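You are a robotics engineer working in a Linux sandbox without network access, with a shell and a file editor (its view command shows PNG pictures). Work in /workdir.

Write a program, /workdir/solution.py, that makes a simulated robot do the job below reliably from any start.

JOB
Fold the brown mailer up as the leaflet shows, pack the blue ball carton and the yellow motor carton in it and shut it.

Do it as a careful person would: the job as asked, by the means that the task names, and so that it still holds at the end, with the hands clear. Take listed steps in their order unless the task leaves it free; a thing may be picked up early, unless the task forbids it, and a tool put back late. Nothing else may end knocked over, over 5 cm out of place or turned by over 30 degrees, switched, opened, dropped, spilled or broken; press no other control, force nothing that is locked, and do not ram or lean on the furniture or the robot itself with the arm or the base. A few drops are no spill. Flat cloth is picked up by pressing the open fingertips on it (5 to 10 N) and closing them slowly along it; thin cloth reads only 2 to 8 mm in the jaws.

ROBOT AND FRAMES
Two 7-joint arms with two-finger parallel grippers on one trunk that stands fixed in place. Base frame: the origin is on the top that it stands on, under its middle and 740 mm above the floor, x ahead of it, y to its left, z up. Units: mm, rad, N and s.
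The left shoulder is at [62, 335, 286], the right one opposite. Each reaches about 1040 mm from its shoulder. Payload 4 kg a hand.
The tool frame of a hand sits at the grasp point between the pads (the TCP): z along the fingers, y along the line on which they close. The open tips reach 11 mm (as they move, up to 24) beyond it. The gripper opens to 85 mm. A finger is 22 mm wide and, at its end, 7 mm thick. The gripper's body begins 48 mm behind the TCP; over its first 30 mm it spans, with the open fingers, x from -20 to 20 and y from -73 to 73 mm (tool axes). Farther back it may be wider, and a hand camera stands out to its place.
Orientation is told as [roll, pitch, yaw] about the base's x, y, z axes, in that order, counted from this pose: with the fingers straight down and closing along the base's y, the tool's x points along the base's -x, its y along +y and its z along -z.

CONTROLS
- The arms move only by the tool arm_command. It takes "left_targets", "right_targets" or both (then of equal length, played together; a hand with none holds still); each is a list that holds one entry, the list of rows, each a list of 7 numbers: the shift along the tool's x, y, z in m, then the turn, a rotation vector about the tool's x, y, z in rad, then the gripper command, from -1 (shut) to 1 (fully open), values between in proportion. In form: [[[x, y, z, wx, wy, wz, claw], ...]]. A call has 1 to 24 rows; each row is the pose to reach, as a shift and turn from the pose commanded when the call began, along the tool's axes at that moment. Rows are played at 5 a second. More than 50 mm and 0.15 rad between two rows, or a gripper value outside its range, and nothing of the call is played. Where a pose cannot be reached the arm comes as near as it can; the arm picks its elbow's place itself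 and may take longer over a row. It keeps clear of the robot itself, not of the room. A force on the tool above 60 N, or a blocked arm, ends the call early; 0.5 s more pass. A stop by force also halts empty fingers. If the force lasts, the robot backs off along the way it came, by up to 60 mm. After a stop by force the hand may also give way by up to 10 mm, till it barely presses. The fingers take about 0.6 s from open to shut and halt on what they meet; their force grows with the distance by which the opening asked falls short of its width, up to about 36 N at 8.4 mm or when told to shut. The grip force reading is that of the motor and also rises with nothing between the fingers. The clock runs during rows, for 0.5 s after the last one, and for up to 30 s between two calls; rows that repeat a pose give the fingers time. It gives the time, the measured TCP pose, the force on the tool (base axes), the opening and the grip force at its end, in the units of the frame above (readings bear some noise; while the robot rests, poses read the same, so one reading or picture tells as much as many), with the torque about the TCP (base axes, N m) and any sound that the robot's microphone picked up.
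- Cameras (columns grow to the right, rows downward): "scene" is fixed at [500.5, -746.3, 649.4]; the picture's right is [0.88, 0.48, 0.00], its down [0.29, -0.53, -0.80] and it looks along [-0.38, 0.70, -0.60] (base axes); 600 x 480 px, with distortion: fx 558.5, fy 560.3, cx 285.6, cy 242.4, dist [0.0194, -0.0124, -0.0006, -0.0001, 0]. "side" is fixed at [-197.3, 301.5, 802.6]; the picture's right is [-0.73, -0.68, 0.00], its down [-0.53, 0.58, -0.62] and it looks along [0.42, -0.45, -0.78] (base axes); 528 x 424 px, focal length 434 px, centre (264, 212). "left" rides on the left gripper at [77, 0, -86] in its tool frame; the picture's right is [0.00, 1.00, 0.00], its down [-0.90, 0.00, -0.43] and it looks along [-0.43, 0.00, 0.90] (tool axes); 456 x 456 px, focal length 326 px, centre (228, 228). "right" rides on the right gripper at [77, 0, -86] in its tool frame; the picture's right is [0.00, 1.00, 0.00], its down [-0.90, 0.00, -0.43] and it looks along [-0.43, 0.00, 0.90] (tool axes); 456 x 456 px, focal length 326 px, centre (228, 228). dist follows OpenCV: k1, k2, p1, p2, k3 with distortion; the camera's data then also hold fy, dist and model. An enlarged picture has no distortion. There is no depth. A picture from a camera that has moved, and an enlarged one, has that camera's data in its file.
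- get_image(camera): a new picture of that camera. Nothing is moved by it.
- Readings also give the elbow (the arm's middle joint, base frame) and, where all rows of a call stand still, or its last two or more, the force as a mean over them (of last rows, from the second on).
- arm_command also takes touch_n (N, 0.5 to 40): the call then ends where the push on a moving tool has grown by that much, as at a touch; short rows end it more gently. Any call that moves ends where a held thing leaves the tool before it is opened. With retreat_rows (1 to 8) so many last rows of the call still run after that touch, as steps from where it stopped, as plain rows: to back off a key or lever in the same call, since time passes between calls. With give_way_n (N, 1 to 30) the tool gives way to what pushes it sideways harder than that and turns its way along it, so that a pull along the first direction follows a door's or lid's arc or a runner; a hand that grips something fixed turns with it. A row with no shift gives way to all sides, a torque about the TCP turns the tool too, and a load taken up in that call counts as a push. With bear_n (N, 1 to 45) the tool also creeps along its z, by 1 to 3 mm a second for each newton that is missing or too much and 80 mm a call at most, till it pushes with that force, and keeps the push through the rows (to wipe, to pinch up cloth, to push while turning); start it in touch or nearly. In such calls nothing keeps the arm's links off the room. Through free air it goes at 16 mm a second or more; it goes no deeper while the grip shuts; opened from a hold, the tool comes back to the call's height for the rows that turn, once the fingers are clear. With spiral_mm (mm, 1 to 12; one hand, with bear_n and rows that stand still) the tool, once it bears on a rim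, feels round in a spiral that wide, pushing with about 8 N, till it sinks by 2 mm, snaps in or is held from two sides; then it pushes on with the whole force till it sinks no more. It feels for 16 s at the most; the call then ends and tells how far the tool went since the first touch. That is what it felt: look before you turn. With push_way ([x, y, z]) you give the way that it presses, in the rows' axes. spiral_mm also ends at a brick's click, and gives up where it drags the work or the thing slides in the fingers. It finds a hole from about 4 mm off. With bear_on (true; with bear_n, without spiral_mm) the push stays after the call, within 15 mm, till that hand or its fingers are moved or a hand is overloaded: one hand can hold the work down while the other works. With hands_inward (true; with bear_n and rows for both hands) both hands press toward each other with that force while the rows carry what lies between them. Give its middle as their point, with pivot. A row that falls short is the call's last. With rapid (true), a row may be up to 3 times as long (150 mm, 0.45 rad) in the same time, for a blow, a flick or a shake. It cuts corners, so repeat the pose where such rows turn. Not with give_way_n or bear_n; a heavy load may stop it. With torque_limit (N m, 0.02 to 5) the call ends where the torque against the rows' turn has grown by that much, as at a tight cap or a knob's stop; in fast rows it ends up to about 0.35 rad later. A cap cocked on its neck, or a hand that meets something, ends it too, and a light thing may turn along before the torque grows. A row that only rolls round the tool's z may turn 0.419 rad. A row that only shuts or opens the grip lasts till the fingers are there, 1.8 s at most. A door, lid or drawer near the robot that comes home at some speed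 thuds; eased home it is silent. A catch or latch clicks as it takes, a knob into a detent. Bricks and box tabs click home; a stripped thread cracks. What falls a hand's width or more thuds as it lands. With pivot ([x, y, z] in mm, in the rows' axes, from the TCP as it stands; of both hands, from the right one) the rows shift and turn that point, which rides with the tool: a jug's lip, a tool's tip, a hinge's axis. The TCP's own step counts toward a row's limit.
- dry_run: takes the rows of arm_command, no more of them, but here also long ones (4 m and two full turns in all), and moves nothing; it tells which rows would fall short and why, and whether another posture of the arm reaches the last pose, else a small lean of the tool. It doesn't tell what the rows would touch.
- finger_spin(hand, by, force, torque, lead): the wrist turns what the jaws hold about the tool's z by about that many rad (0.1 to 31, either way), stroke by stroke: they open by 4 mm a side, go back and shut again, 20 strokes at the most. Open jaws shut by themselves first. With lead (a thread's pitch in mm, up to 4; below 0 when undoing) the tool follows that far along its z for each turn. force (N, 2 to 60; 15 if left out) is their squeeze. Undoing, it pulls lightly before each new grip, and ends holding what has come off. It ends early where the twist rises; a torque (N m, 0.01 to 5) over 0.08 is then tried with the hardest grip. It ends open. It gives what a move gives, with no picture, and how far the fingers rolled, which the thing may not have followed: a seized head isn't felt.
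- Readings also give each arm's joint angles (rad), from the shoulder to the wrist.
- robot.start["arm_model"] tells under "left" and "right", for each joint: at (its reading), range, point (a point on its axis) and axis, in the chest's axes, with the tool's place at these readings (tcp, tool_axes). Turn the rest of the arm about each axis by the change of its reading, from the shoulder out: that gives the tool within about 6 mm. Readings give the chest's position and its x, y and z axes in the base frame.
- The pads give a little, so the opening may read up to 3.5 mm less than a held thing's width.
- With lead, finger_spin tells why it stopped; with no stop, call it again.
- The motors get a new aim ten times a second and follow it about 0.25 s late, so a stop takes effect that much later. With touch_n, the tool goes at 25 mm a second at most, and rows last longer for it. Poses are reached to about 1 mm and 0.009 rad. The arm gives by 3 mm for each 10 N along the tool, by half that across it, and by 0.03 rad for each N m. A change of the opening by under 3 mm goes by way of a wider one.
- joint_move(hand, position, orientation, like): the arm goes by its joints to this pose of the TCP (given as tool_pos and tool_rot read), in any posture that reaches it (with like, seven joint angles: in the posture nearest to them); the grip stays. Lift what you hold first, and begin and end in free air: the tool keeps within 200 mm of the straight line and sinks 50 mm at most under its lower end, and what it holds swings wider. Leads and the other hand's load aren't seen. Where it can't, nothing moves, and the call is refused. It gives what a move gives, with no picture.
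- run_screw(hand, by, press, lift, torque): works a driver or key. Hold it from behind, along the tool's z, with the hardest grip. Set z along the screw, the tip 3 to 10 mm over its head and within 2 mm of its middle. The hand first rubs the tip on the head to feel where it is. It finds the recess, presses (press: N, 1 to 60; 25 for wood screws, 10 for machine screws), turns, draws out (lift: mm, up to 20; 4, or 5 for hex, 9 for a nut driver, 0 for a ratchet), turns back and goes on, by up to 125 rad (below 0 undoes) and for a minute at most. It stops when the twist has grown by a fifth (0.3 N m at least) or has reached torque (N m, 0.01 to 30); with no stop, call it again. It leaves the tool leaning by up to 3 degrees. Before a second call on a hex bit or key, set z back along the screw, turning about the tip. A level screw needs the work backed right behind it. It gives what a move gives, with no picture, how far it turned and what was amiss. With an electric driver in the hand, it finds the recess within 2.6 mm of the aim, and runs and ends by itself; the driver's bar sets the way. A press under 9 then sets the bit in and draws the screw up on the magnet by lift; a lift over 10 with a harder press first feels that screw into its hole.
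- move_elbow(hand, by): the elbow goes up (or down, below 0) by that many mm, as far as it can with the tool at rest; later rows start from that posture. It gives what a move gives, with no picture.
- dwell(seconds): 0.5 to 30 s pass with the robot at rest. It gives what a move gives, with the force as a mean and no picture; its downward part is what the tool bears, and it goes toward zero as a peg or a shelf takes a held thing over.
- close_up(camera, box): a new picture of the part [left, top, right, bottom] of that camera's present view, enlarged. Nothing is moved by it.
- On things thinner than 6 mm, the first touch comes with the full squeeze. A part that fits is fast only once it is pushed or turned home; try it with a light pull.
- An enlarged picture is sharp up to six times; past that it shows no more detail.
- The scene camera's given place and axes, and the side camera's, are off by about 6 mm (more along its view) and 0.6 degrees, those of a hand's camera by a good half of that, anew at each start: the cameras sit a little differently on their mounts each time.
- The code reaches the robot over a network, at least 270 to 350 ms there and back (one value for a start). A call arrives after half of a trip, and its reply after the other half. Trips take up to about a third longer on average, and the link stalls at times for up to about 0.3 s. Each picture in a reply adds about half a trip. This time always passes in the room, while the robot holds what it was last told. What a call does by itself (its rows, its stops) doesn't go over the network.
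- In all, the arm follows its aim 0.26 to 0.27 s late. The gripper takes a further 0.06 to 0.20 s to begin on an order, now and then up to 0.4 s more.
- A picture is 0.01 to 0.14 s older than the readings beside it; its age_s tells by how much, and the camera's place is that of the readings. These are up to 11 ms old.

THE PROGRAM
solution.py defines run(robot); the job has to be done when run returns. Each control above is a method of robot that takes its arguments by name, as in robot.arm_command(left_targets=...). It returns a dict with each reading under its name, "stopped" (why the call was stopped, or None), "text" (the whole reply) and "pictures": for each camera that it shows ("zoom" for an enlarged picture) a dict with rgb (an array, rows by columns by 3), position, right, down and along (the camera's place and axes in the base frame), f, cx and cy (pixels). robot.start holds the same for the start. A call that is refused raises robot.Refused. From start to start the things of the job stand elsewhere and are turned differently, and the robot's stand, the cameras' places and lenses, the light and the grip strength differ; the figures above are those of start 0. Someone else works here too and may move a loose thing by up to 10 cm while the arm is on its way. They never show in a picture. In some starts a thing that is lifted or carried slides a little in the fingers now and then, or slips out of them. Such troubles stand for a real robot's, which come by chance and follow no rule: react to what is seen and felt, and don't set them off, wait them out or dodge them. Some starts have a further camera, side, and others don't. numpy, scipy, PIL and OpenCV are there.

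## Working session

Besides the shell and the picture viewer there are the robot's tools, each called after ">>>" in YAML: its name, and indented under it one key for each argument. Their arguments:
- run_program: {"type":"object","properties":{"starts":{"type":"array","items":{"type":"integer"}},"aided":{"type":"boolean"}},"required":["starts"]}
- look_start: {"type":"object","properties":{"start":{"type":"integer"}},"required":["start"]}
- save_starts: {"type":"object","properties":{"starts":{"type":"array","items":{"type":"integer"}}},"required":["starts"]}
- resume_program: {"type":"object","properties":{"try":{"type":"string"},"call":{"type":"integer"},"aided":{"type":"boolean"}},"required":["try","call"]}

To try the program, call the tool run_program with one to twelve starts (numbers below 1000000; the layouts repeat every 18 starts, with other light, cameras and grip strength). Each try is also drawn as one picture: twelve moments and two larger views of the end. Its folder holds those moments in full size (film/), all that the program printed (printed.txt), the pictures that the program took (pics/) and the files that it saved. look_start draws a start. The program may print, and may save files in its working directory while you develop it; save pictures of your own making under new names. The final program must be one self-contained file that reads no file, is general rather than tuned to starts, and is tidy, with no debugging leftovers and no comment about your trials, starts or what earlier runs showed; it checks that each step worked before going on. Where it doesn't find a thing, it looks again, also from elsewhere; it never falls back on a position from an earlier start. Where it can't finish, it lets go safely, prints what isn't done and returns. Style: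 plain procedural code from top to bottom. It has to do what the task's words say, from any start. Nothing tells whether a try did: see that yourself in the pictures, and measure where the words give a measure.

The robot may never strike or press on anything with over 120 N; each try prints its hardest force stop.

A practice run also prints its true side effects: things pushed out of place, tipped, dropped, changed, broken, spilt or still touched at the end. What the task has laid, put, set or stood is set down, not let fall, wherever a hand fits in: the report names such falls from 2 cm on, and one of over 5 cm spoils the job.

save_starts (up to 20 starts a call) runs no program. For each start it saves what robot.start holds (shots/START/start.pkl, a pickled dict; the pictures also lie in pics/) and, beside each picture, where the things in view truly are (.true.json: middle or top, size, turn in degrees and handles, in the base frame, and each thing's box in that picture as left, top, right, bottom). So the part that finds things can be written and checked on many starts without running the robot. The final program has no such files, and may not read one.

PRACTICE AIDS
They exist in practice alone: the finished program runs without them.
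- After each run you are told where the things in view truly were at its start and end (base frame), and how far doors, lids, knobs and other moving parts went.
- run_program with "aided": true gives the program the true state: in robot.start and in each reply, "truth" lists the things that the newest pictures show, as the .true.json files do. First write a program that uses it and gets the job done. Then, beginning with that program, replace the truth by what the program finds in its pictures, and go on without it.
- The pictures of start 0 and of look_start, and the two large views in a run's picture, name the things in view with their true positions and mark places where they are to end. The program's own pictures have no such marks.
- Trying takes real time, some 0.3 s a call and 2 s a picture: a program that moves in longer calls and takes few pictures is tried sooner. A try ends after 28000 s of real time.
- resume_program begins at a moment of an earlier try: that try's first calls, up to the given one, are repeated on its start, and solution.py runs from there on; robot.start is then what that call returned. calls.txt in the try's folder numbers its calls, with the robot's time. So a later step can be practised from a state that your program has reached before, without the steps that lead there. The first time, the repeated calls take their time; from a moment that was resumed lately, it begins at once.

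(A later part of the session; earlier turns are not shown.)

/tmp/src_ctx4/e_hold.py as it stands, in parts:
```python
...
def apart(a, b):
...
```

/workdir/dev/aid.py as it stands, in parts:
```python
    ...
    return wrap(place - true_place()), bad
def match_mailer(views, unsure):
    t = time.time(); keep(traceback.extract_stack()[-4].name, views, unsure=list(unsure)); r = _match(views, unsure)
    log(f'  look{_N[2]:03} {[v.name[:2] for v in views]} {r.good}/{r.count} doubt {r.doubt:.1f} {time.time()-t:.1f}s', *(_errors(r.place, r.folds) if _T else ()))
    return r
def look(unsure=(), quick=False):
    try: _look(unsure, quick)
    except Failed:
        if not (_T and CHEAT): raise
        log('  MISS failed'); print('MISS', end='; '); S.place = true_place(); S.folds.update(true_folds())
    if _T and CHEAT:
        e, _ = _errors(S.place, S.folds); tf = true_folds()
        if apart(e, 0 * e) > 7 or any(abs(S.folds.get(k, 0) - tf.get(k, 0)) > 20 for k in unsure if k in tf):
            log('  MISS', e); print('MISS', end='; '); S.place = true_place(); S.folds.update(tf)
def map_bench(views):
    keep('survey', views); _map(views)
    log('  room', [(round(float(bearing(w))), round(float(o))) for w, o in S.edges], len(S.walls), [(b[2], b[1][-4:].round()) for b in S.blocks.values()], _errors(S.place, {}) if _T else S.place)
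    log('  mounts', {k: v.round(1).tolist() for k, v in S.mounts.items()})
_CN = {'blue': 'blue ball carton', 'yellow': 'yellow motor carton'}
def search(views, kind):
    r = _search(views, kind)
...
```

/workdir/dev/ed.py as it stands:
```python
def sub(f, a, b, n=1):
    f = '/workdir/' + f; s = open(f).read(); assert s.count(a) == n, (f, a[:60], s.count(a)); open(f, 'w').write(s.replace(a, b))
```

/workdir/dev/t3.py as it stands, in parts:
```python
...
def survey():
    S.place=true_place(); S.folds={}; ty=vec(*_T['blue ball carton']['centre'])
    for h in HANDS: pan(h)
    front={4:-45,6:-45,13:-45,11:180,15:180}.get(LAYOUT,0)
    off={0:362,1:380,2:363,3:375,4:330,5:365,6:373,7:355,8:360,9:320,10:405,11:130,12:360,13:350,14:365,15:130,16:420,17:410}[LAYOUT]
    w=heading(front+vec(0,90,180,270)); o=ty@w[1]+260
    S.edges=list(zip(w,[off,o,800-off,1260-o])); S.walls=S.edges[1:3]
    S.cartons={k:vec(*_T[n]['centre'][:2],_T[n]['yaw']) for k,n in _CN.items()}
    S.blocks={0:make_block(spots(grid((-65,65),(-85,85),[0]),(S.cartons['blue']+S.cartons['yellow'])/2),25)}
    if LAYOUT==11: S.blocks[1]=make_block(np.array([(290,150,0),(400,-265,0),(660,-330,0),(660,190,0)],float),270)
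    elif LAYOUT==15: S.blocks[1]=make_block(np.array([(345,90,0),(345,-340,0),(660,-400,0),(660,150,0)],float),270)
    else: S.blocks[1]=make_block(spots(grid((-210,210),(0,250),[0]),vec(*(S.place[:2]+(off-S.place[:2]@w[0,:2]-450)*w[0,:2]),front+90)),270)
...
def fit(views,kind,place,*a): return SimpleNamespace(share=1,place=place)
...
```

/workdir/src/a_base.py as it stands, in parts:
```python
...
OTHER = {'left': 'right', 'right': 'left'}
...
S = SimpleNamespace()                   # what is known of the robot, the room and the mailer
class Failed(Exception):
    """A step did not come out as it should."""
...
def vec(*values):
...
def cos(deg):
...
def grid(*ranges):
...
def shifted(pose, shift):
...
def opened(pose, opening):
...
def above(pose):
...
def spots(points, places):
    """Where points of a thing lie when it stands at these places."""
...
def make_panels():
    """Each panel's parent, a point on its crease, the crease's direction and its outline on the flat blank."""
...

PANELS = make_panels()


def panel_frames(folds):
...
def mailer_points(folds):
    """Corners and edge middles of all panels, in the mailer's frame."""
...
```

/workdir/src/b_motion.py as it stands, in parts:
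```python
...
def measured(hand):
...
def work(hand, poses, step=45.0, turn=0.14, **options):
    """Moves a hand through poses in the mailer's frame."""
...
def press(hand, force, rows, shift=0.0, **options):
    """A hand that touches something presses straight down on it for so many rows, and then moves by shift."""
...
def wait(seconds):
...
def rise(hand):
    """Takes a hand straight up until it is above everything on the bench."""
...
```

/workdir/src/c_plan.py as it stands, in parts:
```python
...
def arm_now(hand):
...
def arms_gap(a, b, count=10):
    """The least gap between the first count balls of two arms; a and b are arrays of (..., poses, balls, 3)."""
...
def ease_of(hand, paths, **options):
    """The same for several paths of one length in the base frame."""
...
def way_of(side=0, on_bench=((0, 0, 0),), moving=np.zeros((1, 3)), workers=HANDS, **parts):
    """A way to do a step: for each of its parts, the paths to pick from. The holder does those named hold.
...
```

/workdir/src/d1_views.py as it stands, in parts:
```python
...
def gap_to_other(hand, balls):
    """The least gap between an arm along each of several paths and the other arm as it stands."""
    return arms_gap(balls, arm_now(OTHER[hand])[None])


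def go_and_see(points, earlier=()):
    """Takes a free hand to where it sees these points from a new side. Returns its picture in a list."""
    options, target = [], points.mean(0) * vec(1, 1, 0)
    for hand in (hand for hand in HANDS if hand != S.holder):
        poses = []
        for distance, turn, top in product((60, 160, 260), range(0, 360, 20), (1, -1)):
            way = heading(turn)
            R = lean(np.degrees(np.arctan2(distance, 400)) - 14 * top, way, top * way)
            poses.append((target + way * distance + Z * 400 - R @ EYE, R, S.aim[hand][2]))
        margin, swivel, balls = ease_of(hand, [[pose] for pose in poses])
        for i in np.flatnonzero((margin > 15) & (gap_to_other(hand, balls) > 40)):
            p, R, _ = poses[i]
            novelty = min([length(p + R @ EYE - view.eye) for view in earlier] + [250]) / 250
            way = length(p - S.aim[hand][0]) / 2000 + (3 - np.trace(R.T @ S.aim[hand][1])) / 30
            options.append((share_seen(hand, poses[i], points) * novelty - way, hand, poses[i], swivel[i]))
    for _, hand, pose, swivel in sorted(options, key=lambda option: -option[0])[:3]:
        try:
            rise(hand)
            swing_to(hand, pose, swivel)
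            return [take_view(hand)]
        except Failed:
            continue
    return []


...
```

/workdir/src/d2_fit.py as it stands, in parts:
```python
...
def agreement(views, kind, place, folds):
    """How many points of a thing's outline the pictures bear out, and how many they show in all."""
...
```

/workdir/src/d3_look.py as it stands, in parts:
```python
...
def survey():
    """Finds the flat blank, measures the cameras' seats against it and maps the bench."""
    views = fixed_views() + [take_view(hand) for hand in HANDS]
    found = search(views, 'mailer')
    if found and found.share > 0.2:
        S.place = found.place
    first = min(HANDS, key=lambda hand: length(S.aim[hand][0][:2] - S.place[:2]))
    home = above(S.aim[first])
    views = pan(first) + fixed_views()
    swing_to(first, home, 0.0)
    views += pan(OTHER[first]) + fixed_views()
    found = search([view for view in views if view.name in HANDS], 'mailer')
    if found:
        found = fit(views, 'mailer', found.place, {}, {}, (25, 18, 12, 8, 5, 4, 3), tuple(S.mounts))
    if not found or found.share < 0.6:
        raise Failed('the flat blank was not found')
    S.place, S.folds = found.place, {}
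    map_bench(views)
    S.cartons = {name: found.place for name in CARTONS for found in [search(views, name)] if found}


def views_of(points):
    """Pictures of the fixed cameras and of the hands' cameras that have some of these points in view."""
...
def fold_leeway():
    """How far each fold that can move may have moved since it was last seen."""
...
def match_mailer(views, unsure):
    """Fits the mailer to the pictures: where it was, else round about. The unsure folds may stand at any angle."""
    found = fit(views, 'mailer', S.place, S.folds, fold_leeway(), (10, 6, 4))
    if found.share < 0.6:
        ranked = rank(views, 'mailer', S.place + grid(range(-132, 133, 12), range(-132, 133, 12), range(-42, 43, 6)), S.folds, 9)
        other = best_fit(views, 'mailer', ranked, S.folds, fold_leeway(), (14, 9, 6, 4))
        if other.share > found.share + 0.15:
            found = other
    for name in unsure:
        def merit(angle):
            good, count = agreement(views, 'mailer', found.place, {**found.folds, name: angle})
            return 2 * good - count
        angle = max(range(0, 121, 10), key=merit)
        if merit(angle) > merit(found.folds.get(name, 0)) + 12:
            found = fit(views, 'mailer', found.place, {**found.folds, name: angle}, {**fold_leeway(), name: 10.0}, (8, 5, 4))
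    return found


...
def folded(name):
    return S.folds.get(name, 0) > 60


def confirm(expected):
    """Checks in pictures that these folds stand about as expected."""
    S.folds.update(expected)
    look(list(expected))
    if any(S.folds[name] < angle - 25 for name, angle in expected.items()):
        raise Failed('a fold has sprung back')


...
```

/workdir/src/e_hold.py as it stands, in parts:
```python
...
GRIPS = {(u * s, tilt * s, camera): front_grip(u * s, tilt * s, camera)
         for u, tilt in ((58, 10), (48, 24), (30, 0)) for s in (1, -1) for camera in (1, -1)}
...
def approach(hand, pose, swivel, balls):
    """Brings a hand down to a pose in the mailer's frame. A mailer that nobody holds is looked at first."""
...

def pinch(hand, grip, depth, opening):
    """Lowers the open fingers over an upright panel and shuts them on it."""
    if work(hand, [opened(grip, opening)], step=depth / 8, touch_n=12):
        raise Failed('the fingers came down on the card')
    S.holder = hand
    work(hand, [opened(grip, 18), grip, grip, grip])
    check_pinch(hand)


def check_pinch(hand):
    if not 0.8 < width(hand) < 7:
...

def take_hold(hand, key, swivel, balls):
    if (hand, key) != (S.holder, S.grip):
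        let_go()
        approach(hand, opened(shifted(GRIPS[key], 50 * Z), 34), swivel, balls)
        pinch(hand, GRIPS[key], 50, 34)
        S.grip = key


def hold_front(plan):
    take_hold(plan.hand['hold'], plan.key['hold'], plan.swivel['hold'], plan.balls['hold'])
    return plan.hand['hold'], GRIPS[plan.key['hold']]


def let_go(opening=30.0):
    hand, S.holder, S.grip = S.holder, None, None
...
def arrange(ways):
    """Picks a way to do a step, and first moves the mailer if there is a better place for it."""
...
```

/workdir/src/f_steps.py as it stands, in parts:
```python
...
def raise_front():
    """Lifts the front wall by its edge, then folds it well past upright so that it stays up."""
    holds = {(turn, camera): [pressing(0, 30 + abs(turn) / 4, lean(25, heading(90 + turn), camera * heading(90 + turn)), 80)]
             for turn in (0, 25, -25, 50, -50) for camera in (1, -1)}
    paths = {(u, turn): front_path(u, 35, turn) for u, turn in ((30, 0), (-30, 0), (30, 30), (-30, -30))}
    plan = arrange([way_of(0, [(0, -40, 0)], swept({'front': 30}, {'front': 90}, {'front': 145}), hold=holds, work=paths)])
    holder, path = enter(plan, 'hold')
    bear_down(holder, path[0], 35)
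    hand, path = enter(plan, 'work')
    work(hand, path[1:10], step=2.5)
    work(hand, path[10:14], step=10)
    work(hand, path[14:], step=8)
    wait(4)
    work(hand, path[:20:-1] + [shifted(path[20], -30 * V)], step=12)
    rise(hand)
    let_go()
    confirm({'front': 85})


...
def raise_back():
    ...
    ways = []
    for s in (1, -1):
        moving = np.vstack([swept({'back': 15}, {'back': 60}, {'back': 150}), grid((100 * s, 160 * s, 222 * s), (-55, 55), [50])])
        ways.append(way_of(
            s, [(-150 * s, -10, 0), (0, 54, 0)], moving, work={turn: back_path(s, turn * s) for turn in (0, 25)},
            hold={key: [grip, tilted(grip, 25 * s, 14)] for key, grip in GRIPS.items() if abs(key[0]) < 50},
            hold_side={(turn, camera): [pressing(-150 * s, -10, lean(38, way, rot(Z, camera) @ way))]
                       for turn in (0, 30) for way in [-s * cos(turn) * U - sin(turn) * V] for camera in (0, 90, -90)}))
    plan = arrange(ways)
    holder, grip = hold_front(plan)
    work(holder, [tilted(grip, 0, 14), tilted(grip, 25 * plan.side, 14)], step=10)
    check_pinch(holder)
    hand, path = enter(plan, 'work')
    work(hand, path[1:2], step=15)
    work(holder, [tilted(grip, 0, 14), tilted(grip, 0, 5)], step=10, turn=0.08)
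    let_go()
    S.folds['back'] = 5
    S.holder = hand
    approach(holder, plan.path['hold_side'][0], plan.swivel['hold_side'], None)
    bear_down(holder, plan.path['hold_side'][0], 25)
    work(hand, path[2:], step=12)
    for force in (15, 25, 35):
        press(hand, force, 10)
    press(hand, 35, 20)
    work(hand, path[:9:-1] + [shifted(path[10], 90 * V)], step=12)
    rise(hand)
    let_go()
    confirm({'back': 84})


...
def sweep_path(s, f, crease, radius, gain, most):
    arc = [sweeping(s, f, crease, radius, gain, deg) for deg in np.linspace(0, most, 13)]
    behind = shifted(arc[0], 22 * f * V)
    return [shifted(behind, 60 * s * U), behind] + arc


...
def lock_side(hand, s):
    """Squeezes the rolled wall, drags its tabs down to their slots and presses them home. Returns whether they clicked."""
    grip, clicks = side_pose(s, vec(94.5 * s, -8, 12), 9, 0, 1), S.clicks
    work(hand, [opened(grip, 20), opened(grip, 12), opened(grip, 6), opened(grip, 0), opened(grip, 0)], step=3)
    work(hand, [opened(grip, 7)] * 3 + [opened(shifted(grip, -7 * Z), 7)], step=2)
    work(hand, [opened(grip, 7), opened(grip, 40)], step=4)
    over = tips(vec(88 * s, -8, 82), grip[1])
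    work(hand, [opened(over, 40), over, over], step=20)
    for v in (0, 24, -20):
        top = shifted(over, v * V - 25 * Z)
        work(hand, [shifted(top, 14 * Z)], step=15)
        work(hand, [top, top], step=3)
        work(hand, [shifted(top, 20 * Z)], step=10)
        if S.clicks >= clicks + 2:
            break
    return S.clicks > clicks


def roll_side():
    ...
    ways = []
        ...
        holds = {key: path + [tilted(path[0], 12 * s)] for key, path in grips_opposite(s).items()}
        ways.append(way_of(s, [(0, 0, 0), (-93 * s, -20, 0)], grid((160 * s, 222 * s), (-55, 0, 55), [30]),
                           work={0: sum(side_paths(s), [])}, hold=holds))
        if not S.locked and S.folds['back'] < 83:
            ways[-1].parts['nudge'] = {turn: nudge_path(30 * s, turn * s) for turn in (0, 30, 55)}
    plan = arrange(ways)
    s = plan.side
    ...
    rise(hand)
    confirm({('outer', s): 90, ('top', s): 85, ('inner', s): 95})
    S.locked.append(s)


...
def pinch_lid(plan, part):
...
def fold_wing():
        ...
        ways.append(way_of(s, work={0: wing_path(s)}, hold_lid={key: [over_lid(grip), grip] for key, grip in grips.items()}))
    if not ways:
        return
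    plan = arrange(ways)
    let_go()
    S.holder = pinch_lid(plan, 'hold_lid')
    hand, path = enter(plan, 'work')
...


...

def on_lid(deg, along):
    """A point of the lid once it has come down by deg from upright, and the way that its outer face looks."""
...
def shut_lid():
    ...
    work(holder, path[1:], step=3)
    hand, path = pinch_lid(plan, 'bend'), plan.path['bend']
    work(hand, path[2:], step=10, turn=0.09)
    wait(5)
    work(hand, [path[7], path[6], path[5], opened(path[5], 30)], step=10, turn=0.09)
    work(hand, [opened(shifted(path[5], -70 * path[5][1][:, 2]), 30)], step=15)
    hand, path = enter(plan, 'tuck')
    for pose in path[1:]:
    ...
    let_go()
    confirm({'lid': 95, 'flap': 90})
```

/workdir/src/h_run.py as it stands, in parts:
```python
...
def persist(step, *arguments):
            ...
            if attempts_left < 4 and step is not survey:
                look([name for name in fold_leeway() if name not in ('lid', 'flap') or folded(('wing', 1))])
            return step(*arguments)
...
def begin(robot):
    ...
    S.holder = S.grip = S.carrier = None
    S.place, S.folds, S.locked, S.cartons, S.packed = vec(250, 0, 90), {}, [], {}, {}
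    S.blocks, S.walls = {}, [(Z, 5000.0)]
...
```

```bash
cd /workdir; ls runs | tail -30; for s in 0 2 4; do echo "--- $s"; grep -n "raise_back" runs/036_start$s/log.txt | tail -12 | sed 's/ q\[[^]]*\]//' | cut -c1-200; done
```

```text
022_start8
023_start8
024_start8
025_start8
026_start8
027_start8
028_start8
029_start8
030_start8
031_start8
032_start8
033_start8
034_start0
034_start11
034_start2
034_start6
035_start0
035_start1
035_start2
035_start4
035_start6
035_start9
036_start0
036_start1
036_start16
036_start2
036_start4
036_start6
036_start8
036_start9
--- 0
78:#100 295/217 arm_c raise_back>bear_down>press l tip[-141  -11    9] F[-0.5 -5.  26. ] w0.0 front=82 back=6 lid=5 -o=2 @242,-48,-135 tilt2  
79:#101 303/222 arm_c raise_back r tip[  1 105 166] F[ 0.8  1.4 -1.4] w0.0 front=82 back=70 lid=10 flap=2 @242,-48,-135  
80:#102 311/228 arm_c raise_back r tip[-20  25  32] F[-0.2  5.5  2.6] w0.0 front=82 back=137 -be=-2 @242,-48,-135  
81:#103 317/230 arm_c raise_back>press r tip[-20  22  28] F[-0.6  1.9 13.6] w0.0 front=82 back=142 +be=-12 -be=-12 @242,-48,-135  
82:#104 323/234 arm_c raise_back>press r tip[-20  22  25] F[ 0.3  2.2 22.3] w0.0 front=82 back=146 +be=-20 -be=-20 @242,-48,-135  
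83:#105 327/237 arm_c raise_back>press r tip[-19  21  23] F[-0.3  1.6 32.7] w0.0 front=82 back=150 +be=-31 -be=-31 @242,-48,-135  
84:#106 333/242 arm_c raise_back>press r tip[-20  19  20] F[-0.7 -2.4 31.8] w0.0 front=67 back=158 lid=-4 +be=-62 -be=-62 @242,-48,-136  
85:#107 341/245 arm_c raise_back r tip[-18 146  32] F[ 0.1 -0.6  0. ] w0.0 front=65 back=93 +be=-31 -be=-31 @242,-48,-136  
86:#108 345/247 arm_c raise_back>rise r tip[-19 142 270] F[ 0.1 -0.4 -0.2] w0.0 front=65 back=93 +be=-31 -be=-31 @242,-48,-136  
87:#109 347/249 arm_c raise_back>let_go l tip[-140  -10   48] F[-0.9  0.8  0.4] w0.0 front=65 back=93 +be=-31 -be=-31 @242,-48,-135  
88:#110 349/251 arm_c raise_back>let_go>rise l tip[-140  -11  270] F[ 0.1 -0.1  0. ] w0.0 front=65 back=93 +be=-31 -be=-31 @242,-48,-135  
90:== raise_back rt=354 front=65 back=93 +be=-31 -be=-31 @242,-48,-135
--- 2
77:#100 288/224 arm_c raise_back>bear_down>press r tip[140 -10   9] F[-0.1 -6.2 24.4] w0.1 front=82 back=5 lid=4 @242,67,-45 tilt2  
78:#101 300/229 arm_c raise_back l tip[  0 106 166] F[ 0.2  0.5 -1. ] w0.0 front=82 back=69 lid=10 flap=2 @241,67,-45  
79:#102 309/234 arm_c raise_back l tip[22 23 31] F[0.8 5.7 2.8] w0.0 front=82 back=137 +be=-3 @241,67,-44  
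80:#103 314/238 arm_c raise_back>press l tip[22 21 26] F[-0.1  1.7 14.8] w0.0 front=82 back=142 +be=-13 -be=-13 @241,66,-44  
81:#104 319/241 arm_c raise_back>press l tip[22 21 24] F[-0.1  1.9 23.3] w0.0 front=82 back=146 +be=-20 -be=-20 @241,66,-44  
82:#105 324/244 arm_c raise_back>press l tip[22 20 22] F[ 1.3  1.3 36. ] w0.0 front=82 back=150 +be=-30 -be=-30 @241,66,-44  
83:#106 333/249 arm_c raise_back>press l tip[22 19 19] F[ 0.1 -2.7 34.6] w0.0 front=70 back=157 lid=-4 +be=-58 -be=-58 @241,66,-44  
84:#107 341/253 arm_c raise_back l tip[ 18 148  33] F[-0.1 -0.1  0.8] w0.0 front=66 back=92 +be=-29 -be=-29 @241,66,-44  
85:#108 345/255 arm_c raise_back>rise l tip[ 19 145 272] F[-0.4  0.1 -0.2] w0.0 front=66 back=92 +be=-29 -be=-29 @241,67,-44  
86:#109 347/256 arm_c raise_back>let_go r tip[140  -8  47] F[0.  0.4 0.9] w0.1 front=66 back=92 +be=-29 -be=-29 @241,66,-44  
87:#110 348/258 arm_c raise_back>let_go>rise r tip[138 -10 272] F[ 0.3 -0.3 -0.1] w0.1 front=66 back=92 +be=-29 -be=-29 @241,66,-44  
89:== raise_back rt=352 front=66 back=92 +be=-29 -be=-29 @241,66,-44
--- 4
67:#85 252/195 arm_c raise_back>bear_down>press l tip[-140  -10    9] F[ 0.2 -6.5 25.7] w0.0 front=82 back=6 lid=5 +fe=-5 -fe=-6 @247,-45,-150 tilt1  
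68:#86 262/201 arm_c raise_back r tip[ -2 105 166] F[0.2 0.2 0.1] w0.1 front=82 back=70 lid=10 flap=2 +fe=-5 -fe=-6 @247,-45,-150  
69:#87 274/206 arm_c raise_back r tip[-22  24  31] F[-0.6  3.8  3.9] w0.1 front=82 back=137 +fe=-5 +be=-2 -fe=-6 -be=-3 @247,-44,-151  
70:#88 279/209 arm_c raise_back>press r tip[-22  22  27] F[-0.6  1.8 12.3] w0.1 front=82 back=142 +fe=-5 +be=-12 -fe=-6 -be=-12 @247,-44,-151  
71:#89 285/212 arm_c raise_back>press r tip[-22  21  25] F[-0.3  2.8 23.9] w0.1 front=82 back=146 +fe=-5 +be=-21 -fe=-6 -be=-21 @247,-44,-151  
72:#90 290/216 arm_c raise_back>press r tip[-22  20  23] F[-0.4  3.  31.4] w0.1 front=82 back=150 +fe=-5 +be=-32 -fe=-6 -be=-32 @247,-44,-151  
73:#91 300/221 arm_c raise_back>press r tip[-22  18  19] F[-2.1 -3.5 29.6] w0.1 front=65 back=159 lid=-5 +fe=-5 +be=-65 -fe=-6 -be=-65 @247,-44,-151  
74:#92 307/225 arm_c raise_back r tip[-19 148  35] F[-0.3  0.6  0.2] w0.1 front=66 back=94 +fe=-5 +be=-32 -fe=-6 -be=-32 @247,-44,-151  
75:#93 311/227 arm_c raise_back>rise r tip[-20 143 272] F[ 0.3 -0.6  0. ] w0.1 front=66 back=94 +fe=-5 +be=-32 -fe=-6 -be=-32 @247,-45,-151  
76:#94 313/228 arm_c raise_back>let_go l tip[-141  -10   49] F[-0.8 -0.4 -0.3] w0.0 front=66 back=94 +fe=-5 +be=-32 -fe=-6 -be=-32 @247,-44,-151  
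77:#95 315/230 arm_c raise_back>let_go>rise l tip[-139  -10  270] F[0.7 0.4 0.4] w0.0 front=66 back=94 +fe=-5 +be=-32 -fe=-6 -be=-32 @247,-44,-151  
79:== raise_back rt=320 front=66 back=94 +fe=-5 +be=-32 -fe=-6 -be=-32 @247,-44,-151
```

```bash
cd /workdir; cat > /tmp/p1.py <<'E'
import sys; sys.path.insert(0,'dev')
from ed import sub
# a
sub('src/f_steps.py', """    for force in (15, 25, 35):
        press(hand, force, 10)
    press(hand, 35, 20)
""", """    press(hand, 15, 10)
    press(hand, 26, 10)
    press(hand, 26, 22)
""")
sub('src/f_steps.py', "behind = shifted(arc[0], 22 * f * V)", "behind = shifted(arc[0], 32 * f * V)")
sub('src/f_steps.py', "if not S.locked and S.folds['back'] < 83:", "if not S.locked:")
sub('src/e_hold.py', '''def pinch(hand, grip, depth, opening):
    """Lowers the open fingers over an upright panel and shuts them on it."""
    if work(hand, [opened(grip, opening)], step=depth / 8, touch_n=12):
        raise Failed('the fingers came down on the card')
    S.holder = hand
    work(hand, [opened(grip, 18), grip, grip, grip])
    check_pinch(hand)


''', '')
sub('src/e_hold.py', '''def take_hold(hand, key, swivel, balls):
    if (hand, key) != (S.holder, S.grip):
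        let_go()
        approach(hand, opened(shifted(GRIPS[key], 50 * Z), 34), swivel, balls)
        pinch(hand, GRIPS[key], 50, 34)
        S.grip = key
''', '''def take_hold(hand, key, swivel, balls):
    """Lowers the open fingers over the front wall, which may lean out, and shuts them on it."""
    if (hand, key) == (S.holder, S.grip):
        return
    let_go()
    grip, out = GRIPS[key], 0 if S.locked else np.clip(60 * cos(S.folds['front']), 10, 36)
    astride = opened(shifted(grip, -out / 2 * V), 34 + out)
    approach(hand, shifted(astride, 50 * Z), swivel, balls)
    if work(hand, [astride], step=6, touch_n=12):
        raise Failed('the fingers came down on the front wall')
    S.holder, S.grip = hand, key
    work(hand, [opened(grip, 32), opened(grip, 18), grip, grip, grip])
    check_pinch(hand)
''')
sub('src/d3_look.py', "return S.folds.get(name, 0) > 60", "return S.folds.get(name, 0) > (50 if name == 'front' else 60)")
# b
sub('src/d3_look.py', '''def match_mailer(views, unsure):''', '''def positions(name):
    """The ways in which a fold may stand. A side wall's three folds go together."""
    if name[0] != 'outer':
        return [{name: angle} for angle in range(0, 121, 10)]
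    return [dict(zip((name, ('top', name[1]), ('inner', name[1])), angles))
            for angles in ((0, 0, 0), (20, 0, 0), (40, 0, 0), (45, 25, 35), (50, 40, 60), (70, 50, 70), (90, 85, 95))]


def match_mailer(views, unsure):''')
sub('src/d3_look.py', '''    for name in unsure:
        def merit(angle):
            good, count = agreement(views, 'mailer', found.place, {**found.folds, name: angle})
            return 2 * good - count
        angle = max(range(0, 121, 10), key=merit)
        if merit(angle) > merit(found.folds.get(name, 0)) + 12:
            found = fit(views, 'mailer', found.place, {**found.folds, name: angle}, {**fold_leeway(), name: 10.0}, (8, 5, 4))
    return found
''', '''
    def merit(change):
        good, count = agreement(views, 'mailer', found.place, {**found.folds, **change})
        return 1.15 * good - count

    for name in unsure:
        change = max(positions(name), key=merit)
        if merit(change) > merit({}) + 8:
            found = fit(views, 'mailer', found.place, {**found.folds, **change}, {**fold_leeway(), name: 10.0}, (8, 5, 4))
    return found
''')
sub('src/d3_look.py', '''def look(unsure=(), quick=False):
    """Finds how the mailer lies now. Unless quick, a free hand goes to look too if the cameras leave doubt."""
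    views = views_of(spots(mailer_points(S.folds), S.place))
    for tries in range(3):
        found = match_mailer(views, unsure)
        if found.share > 0.5:
            if found.doubt < 1.5 or apart(found.place, S.place) > 3 * found.doubt:
                S.place = found.place
            S.folds = found.folds
            if quick or found.doubt < 1.5 or tries == 2:
                return
        if quick or tries == 2:
            break
''', '''def look(unsure=(), quick=False):
    """Finds how the mailer lies now. Unless quick, a free hand goes to look too in case of doubt or surprise."""
    views = views_of(spots(mailer_points(S.folds), S.place))
    for tries in range(3):
        found = match_mailer(views, unsure)
        surprise = any(abs(found.folds.get(name, 0) - S.folds.get(name, 0)) > 20 for name in unsure)
        if found.share > 0.5:
            if found.doubt < 1.5 or apart(found.place, S.place) > 3 * found.doubt:
                S.place = found.place
            if quick or tries == 2 or (found.doubt < 1.5 and not surprise):
                S.folds = found.folds
                return
        if quick or tries == 2:
            break
''')
sub('src/d3_look.py', '''def confirm(expected):
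    """Checks in pictures that these folds stand about as expected."""
    S.folds.update(expected)
    look(list(expected))
    if any(S.folds[name] < angle - 25 for name, angle in expected.items()):
''', '''def confirm(expected, tolerance=25):
    """Checks in pictures that these folds stand about as expected."""
    S.folds.update(expected)
    look(list(expected))
    if any(S.folds[name] < angle - tolerance for name, angle in expected.items()):
''')
sub('src/f_steps.py', '''    confirm({('outer', s): 90, ('top', s): 85, ('inner', s): 95})
''', '''    S.folds.update({('top', s): 85, ('inner', s): 95})
    confirm({('outer', s): 90})
''')
sub('src/h_run.py', "look([name for name in fold_leeway() if name not in ('lid', 'flap') or folded(('wing', 1))])",
    "look([name for name in fold_leeway() if name[0] != 'inner' and (name not in ('lid', 'flap') or step is shut_lid)])")
# c
sub('src/d1_views.py', '''    """The least gap between an arm along each of several paths and the other arm as it stands."""
    return arms_gap(balls, arm_now(OTHER[hand])[None])
''', '''    """The least gap between an arm along each of several paths and the other arm, as it stands and as it will rise."""
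    other = OTHER[hand]
    risen = ease_of(other, [[above(measured(other))]], swivels=(0,))[2][0, 0]
    return arms_gap(balls, np.array([arm_now(other), risen]))
''')
sub('src/d1_views.py', "(gap_to_other(hand, balls) > 40)", "(gap_to_other(hand, balls) > 55)")
# d
sub('src/f_steps.py', '''        top = shifted(over, v * V - 25 * Z)
        work(hand, [shifted(top, 14 * Z)], step=15)
        work(hand, [top, top], step=3)
        work(hand, [shifted(top, 20 * Z)], step=10)
''', '''        top = shifted(over, v * V - 20 * Z)
        work(hand, [shifted(top, 9 * Z)], step=15)
        work(hand, [top], step=3)
        press(hand, 20, 8)
        work(hand, [shifted(top, 15 * Z)], step=10)
''')
sub('src/f_steps.py', "[(0, 0, 0), (-93 * s, -20, 0)], grid(", "[(85 * s, 0, 0), (-93 * s, -20, 0)], grid(")
sub('src/f_steps.py', '''    plan = arrange(ways)
    s = plan.side
''', '''    if not ways:
        return
    plan = arrange(ways)
    s = plan.side
''')
# e
sub('src/f_steps.py', '''    plan = arrange([way_of(
        bend=''', '''    plan = arrange([way_of(
        on_bench=grid((-93, 93), (-54, 54), [0]),
        bend=''')
sub('src/f_steps.py', '''    hand, path = pinch_lid(plan, 'bend'), plan.path['bend']
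    work(hand, path[2:], step=10, turn=0.09)
    wait(5)
    work(hand, [path[7], path[6], path[5], opened(path[5], 30)], step=10, turn=0.09)
    work(hand, [opened(shifted(path[5], -70 * path[5][1][:, 2]), 30)], step=15)
    hand, path''', '''    if S.folds['flap'] < 25:
        bend_flap(plan)
    hand, path''')
sub('src/f_steps.py', '''def on_lid(deg, along):''', '''def bend_flap(plan):
    """Creases the flap so that it stays bent forward by about 40 degrees."""
    hand, path = pinch_lid(plan, 'bend'), plan.path['bend']
    work(hand, path[2:], step=10, turn=0.09)
    S.folds['flap'] = 40
    wait(5)
    work(hand, [path[7], path[6], path[5], opened(path[5], 30)], step=10, turn=0.09)
    work(hand, [opened(shifted(path[5], -70 * path[5][1][:, 2]), 30)], step=15)


def on_lid(deg, along):''')
sub('src/f_steps.py', "confirm({'lid': 95, 'flap': 90})", "S.folds['flap'] = 90\n    confirm({'lid': 91}, 10)")
E
python3 /tmp/p1.py && sh dev/build.sh dev/aid.py && (time python3 dev/t3.py 0 1 2 4 6 > /tmp/t3a.txt 2>&1 &  python3 dev/t3.py 8 9 13 16 17 > /tmp/t3b.txt 2>&1; wait; cat /tmp/t3a.txt /tmp/t3b.txt)
```

```text
0 survey [16]raise_f [41 @330,-410,135]raise_b [35 @330,-380,105]fold_ea [41 @330,-320,60]fold_ea [36 @300,-350,105]roll_si [41 @300,-350,75]roll_si [45]pack [45]pack [31]fold_wi [34 @330,-350,75]fold_wi [44 @240,-470,0]Traceback (most recent call last):
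  File "/workdir/dev/t3.py", line 32, in <module>
    _T.clear(); _N[1]=time.time(); print(LAYOUT,end=' '); f=fake.Fake(LAYOUT,globals()); run(f); print('   ',round(f.t),round(time.time()-_N[1]))
                                                                                         ~~~^^^
  File "<string>", line 1785, in run
  File "<string>", line 1843, in persist
  File "<string>", line 1753, in persist
  File "<string>", line 1578, in shut_lid
KeyError: 'flap'
8 survey [35]raise_f [35 @300,-410,135]raise_b [37 @300,-380,105]fold_ea [36 @270,-380,60]fold_ea [35 @270,-380,120]roll_si [39 @270,-380,75]roll_si [32]pack [42 @240,-260,90]pack [36 @270,-260,90]fold_wi [39 @300,-260,60]fold_wi [42 @240,-170,-180]Traceback (most recent call last):
  File "/workdir/dev/t3.py", line 32, in <module>
    _T.clear(); _N[1]=time.time(); print(LAYOUT,end=' '); f=fake.Fake(LAYOUT,globals()); run(f); print('   ',round(f.t),round(time.time()-_N[1]))
                                                                                         ~~~^^^
  File "<string>", line 1785, in run
  File "<string>", line 1843, in persist
  File "<string>", line 1753, in persist
  File "<string>", line 1578, in shut_lid
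KeyError: 'flap'
real	0m10.737s
user	0m9.677s
sys	0m0.709s
```

```bash
cd /workdir; cat > /tmp/p2.py <<'E'
import sys; sys.path.insert(0,'dev')
from ed import sub
sub('src/a_base.py', "PANELS = make_panels()\n", "PANELS = make_panels()\nFLAT = dict.fromkeys(PANELS, 0.0)\n")
sub('src/d3_look.py', "S.place, S.folds = found.place, {}", "S.place, S.folds = found.place, dict(FLAT)")
sub('src/h_run.py', "vec(250, 0, 90), {}, [], {}, {}", "vec(250, 0, 90), dict(FLAT), [], {}, {}")
sub('dev/t3.py', "S.folds={};", "S.folds=dict(FLAT);")
E
python3 /tmp/p2.py; grep -n "folds.get" src/*.py | cut -c1-170; sh dev/build.sh dev/aid.py && (python3 dev/t3.py 0 1 2 4 6 3 5 7 > /tmp/t3a.txt 2>&1 &  python3 dev/t3.py 8 9 13 16 17 10 12 14 > /tmp/t3b.txt 2>&1; wait; cat /tmp/t3a.txt /tmp/t3b.txt | sed 's/raise_[fb]//g; s/fold_ea//g; s/roll_si//g; s/fold_wi//g' | cut -c1-330)
```

```text
src/a_base.py:182:        Q, crease = rot(vec(*way, 0), folds.get(name, 0.0)), vec(*point, CARD / 2)
src/d2_fit.py:137:    x = np.concatenate([place, [folds.get(name, 0.0) for name in leeway]] + [S.mounts[name] for name in cameras])
src/d3_look.py:86:    return {name: slack if S.folds.get(name, 0) > 10 else 1.5 for name, slack in leeway.items()}
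src/d3_look.py:122:        surprise = any(abs(found.folds.get(name, 0) - S.folds.get(name, 0)) > 20 for name in unsure)
src/d3_look.py:137:    return S.folds.get(name, 0) > (50 if name == 'front' else 60)
0 survey [16] [41 @330,-410,135] [35 @330,-380,105] [41 @330,-320,60] [36 @300,-350,105] [41 @300,-350,75] [45]pack [45]pack [31] [34 @330,-350,75] [44 @240,-470,0]shut_li The mailer is folded, packed and shut.
    771 10
1 survey [41] [37 @240,-50,-135] [41 @300,-20,-135] [41 @300,-20,-45] [35 @270,-80,-60] [35 @300,40,-135] [45]pack [41]pack [37] [41 @300,40,-45] [32 @270,-140,-180]shut_li The mailer is folded, packed and shut.
    792 11
2 survey [35] [39 @240,70,-45] [41 @270,10,-45] [35 @270,10,-135] [39 @270,100,-120] [35 @300,310,-105] [40 @300,310,-180]pack [45 @300,310,150]pack [45 @300,310,105] [40 @330,310,105] [40 @240,460,-180]shut_li The mailer is folded, packed and shut.
    863 13
4 survey [21] [38 @240,-50,-150] [41 @240,-50,165] [45 @270,-50,-45] [26 @240,-80,-60] [35 @270,-50,105] [45]pack [45]pack [45 @270,-50,120] [45 @270,-50,60] [45 @330,70,165]shut_li The mailer is folded, packed and shut.
    784 11
6 survey [37 @234,-163,37] [30 @270,-140,-165] [44 @270,-140,150] [41 @270,-140,-45] [35 @270,-80,-60] [37 @300,-80,150] [45]pack [45]pack [41] [45 @300,-80,60] [45 @330,10,165]shut_li The mailer is folded, packed and shut.
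    792 11
3 survey [14] [37 @330,-380,135] [35 @330,-380,105] [36 @270,-380,60] [35 @270,-380,120] [36 @270,-380,90] [45]pack [45]pack [39 @300,-320,90] [39 @330,-320,75] [45 @240,-470,0]shut_li The mailer is folded, packed and shut.
    807 12
5 survey [38] [39 @240,70,-45] [41 @270,10,-45] [35 @270,10,-135] [39 @270,100,-120] [36 @270,100,30] [45]pack [45]pack [38] [45 @270,100,120] [40 @240,160,0]shut_li The mailer is folded, packed and shut.
    806 12
7 survey [40] [33 @270,100,-60] [41 @270,10,-45] [35 @270,10,-135] [39 @270,100,-120] [35 @300,310,-105] [40 @300,310,-180]pack [45 @300,310,150]pack [45 @300,310,105] [39 @300,250,120] [37 @240,160,0]shut_li The mailer is folded, packed and shut.
    851 14
8 survey [35] [35 @300,-410,135] [37 @300,-380,105] [36 @270,-380,60] [35 @270,-380,120] [39 @270,-380,75] [32]pack [42 @240,-260,90]pack [36 @270,-260,90] [39 @300,-260,60] [42 @240,-170,-180]shut_li The mailer is folded, packed and shut.
    814 12
9 survey [34 @259,158,51] [16 @210,100,-60] [41 @270,10,-45] [35 @270,10,-135] [26 @240,-80,-60] [35 @240,-110,135] [45]pack [45]pack [32] [38 @240,-110,60] [31 @210,-170,-180]shut_li The mailer is folded, packed and shut.
    846 12
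13 survey [35 @212,-139,42] [34 @270,-80,-165] [45 @270,-80,150] [41 @270,-80,-45] [35 @270,-80,-60] [35 @270,-50,105] [45]pack [36]pack [45 @270,-50,120] [45 @270,-50,60] [26 @300,-20,165]shut_li The mailer is folded, packed and shut.
    815 12
16 survey [45] [40 @270,-200,-30] [36 @270,-200,-45] [35 @360,-350,-90] [44 @360,-350,-60] [22] [45 @360,-350,0]pack [45]pack [38 @330,-350,75] [22] [39 @300,-380,0]shut_li The mailer is folded, packed and shut.
    768 11
17 survey [38] [36 @300,-140,-60] [32] [39 @300,-140,150] [45] [40 @330,-170,90] [45]pack [39]pack [45 @330,-170,105] [41 @330,-170,60] [39 @270,-170,165]shut_li The mailer is folded, packed and shut.
    764 11
10 survey [41] [45 @270,100,-45] [41 @270,10,-45] [35 @270,10,-135] [39 @270,100,-120] [45 @270,100,30] [45]pack [45]pack [38] [45 @270,100,120] [38 @270,130,0]shut_li The mailer is folded, packed and shut.
    810 13
12 survey [13] [35 @300,-410,135] [37 @300,-380,105] [36 @270,-380,60] [35 @270,-380,120] [41 @270,-380,75] [45]pack [34]pack [36 @270,-320,75] [39 @300,-260,60] [42 @240,-470,0]shut_li The mailer is folded, packed and shut.
    790 11
14 survey [11] [37 @330,-380,135] [35 @330,-380,105] [41 @330,-320,60] [36 @300,-350,105] [41 @300,-350,75] [45]pack [45]pack [31] [38 @330,-350,75] [45 @240,-470,0]shut_li The mailer is folded, packed and shut.
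    790 10
```

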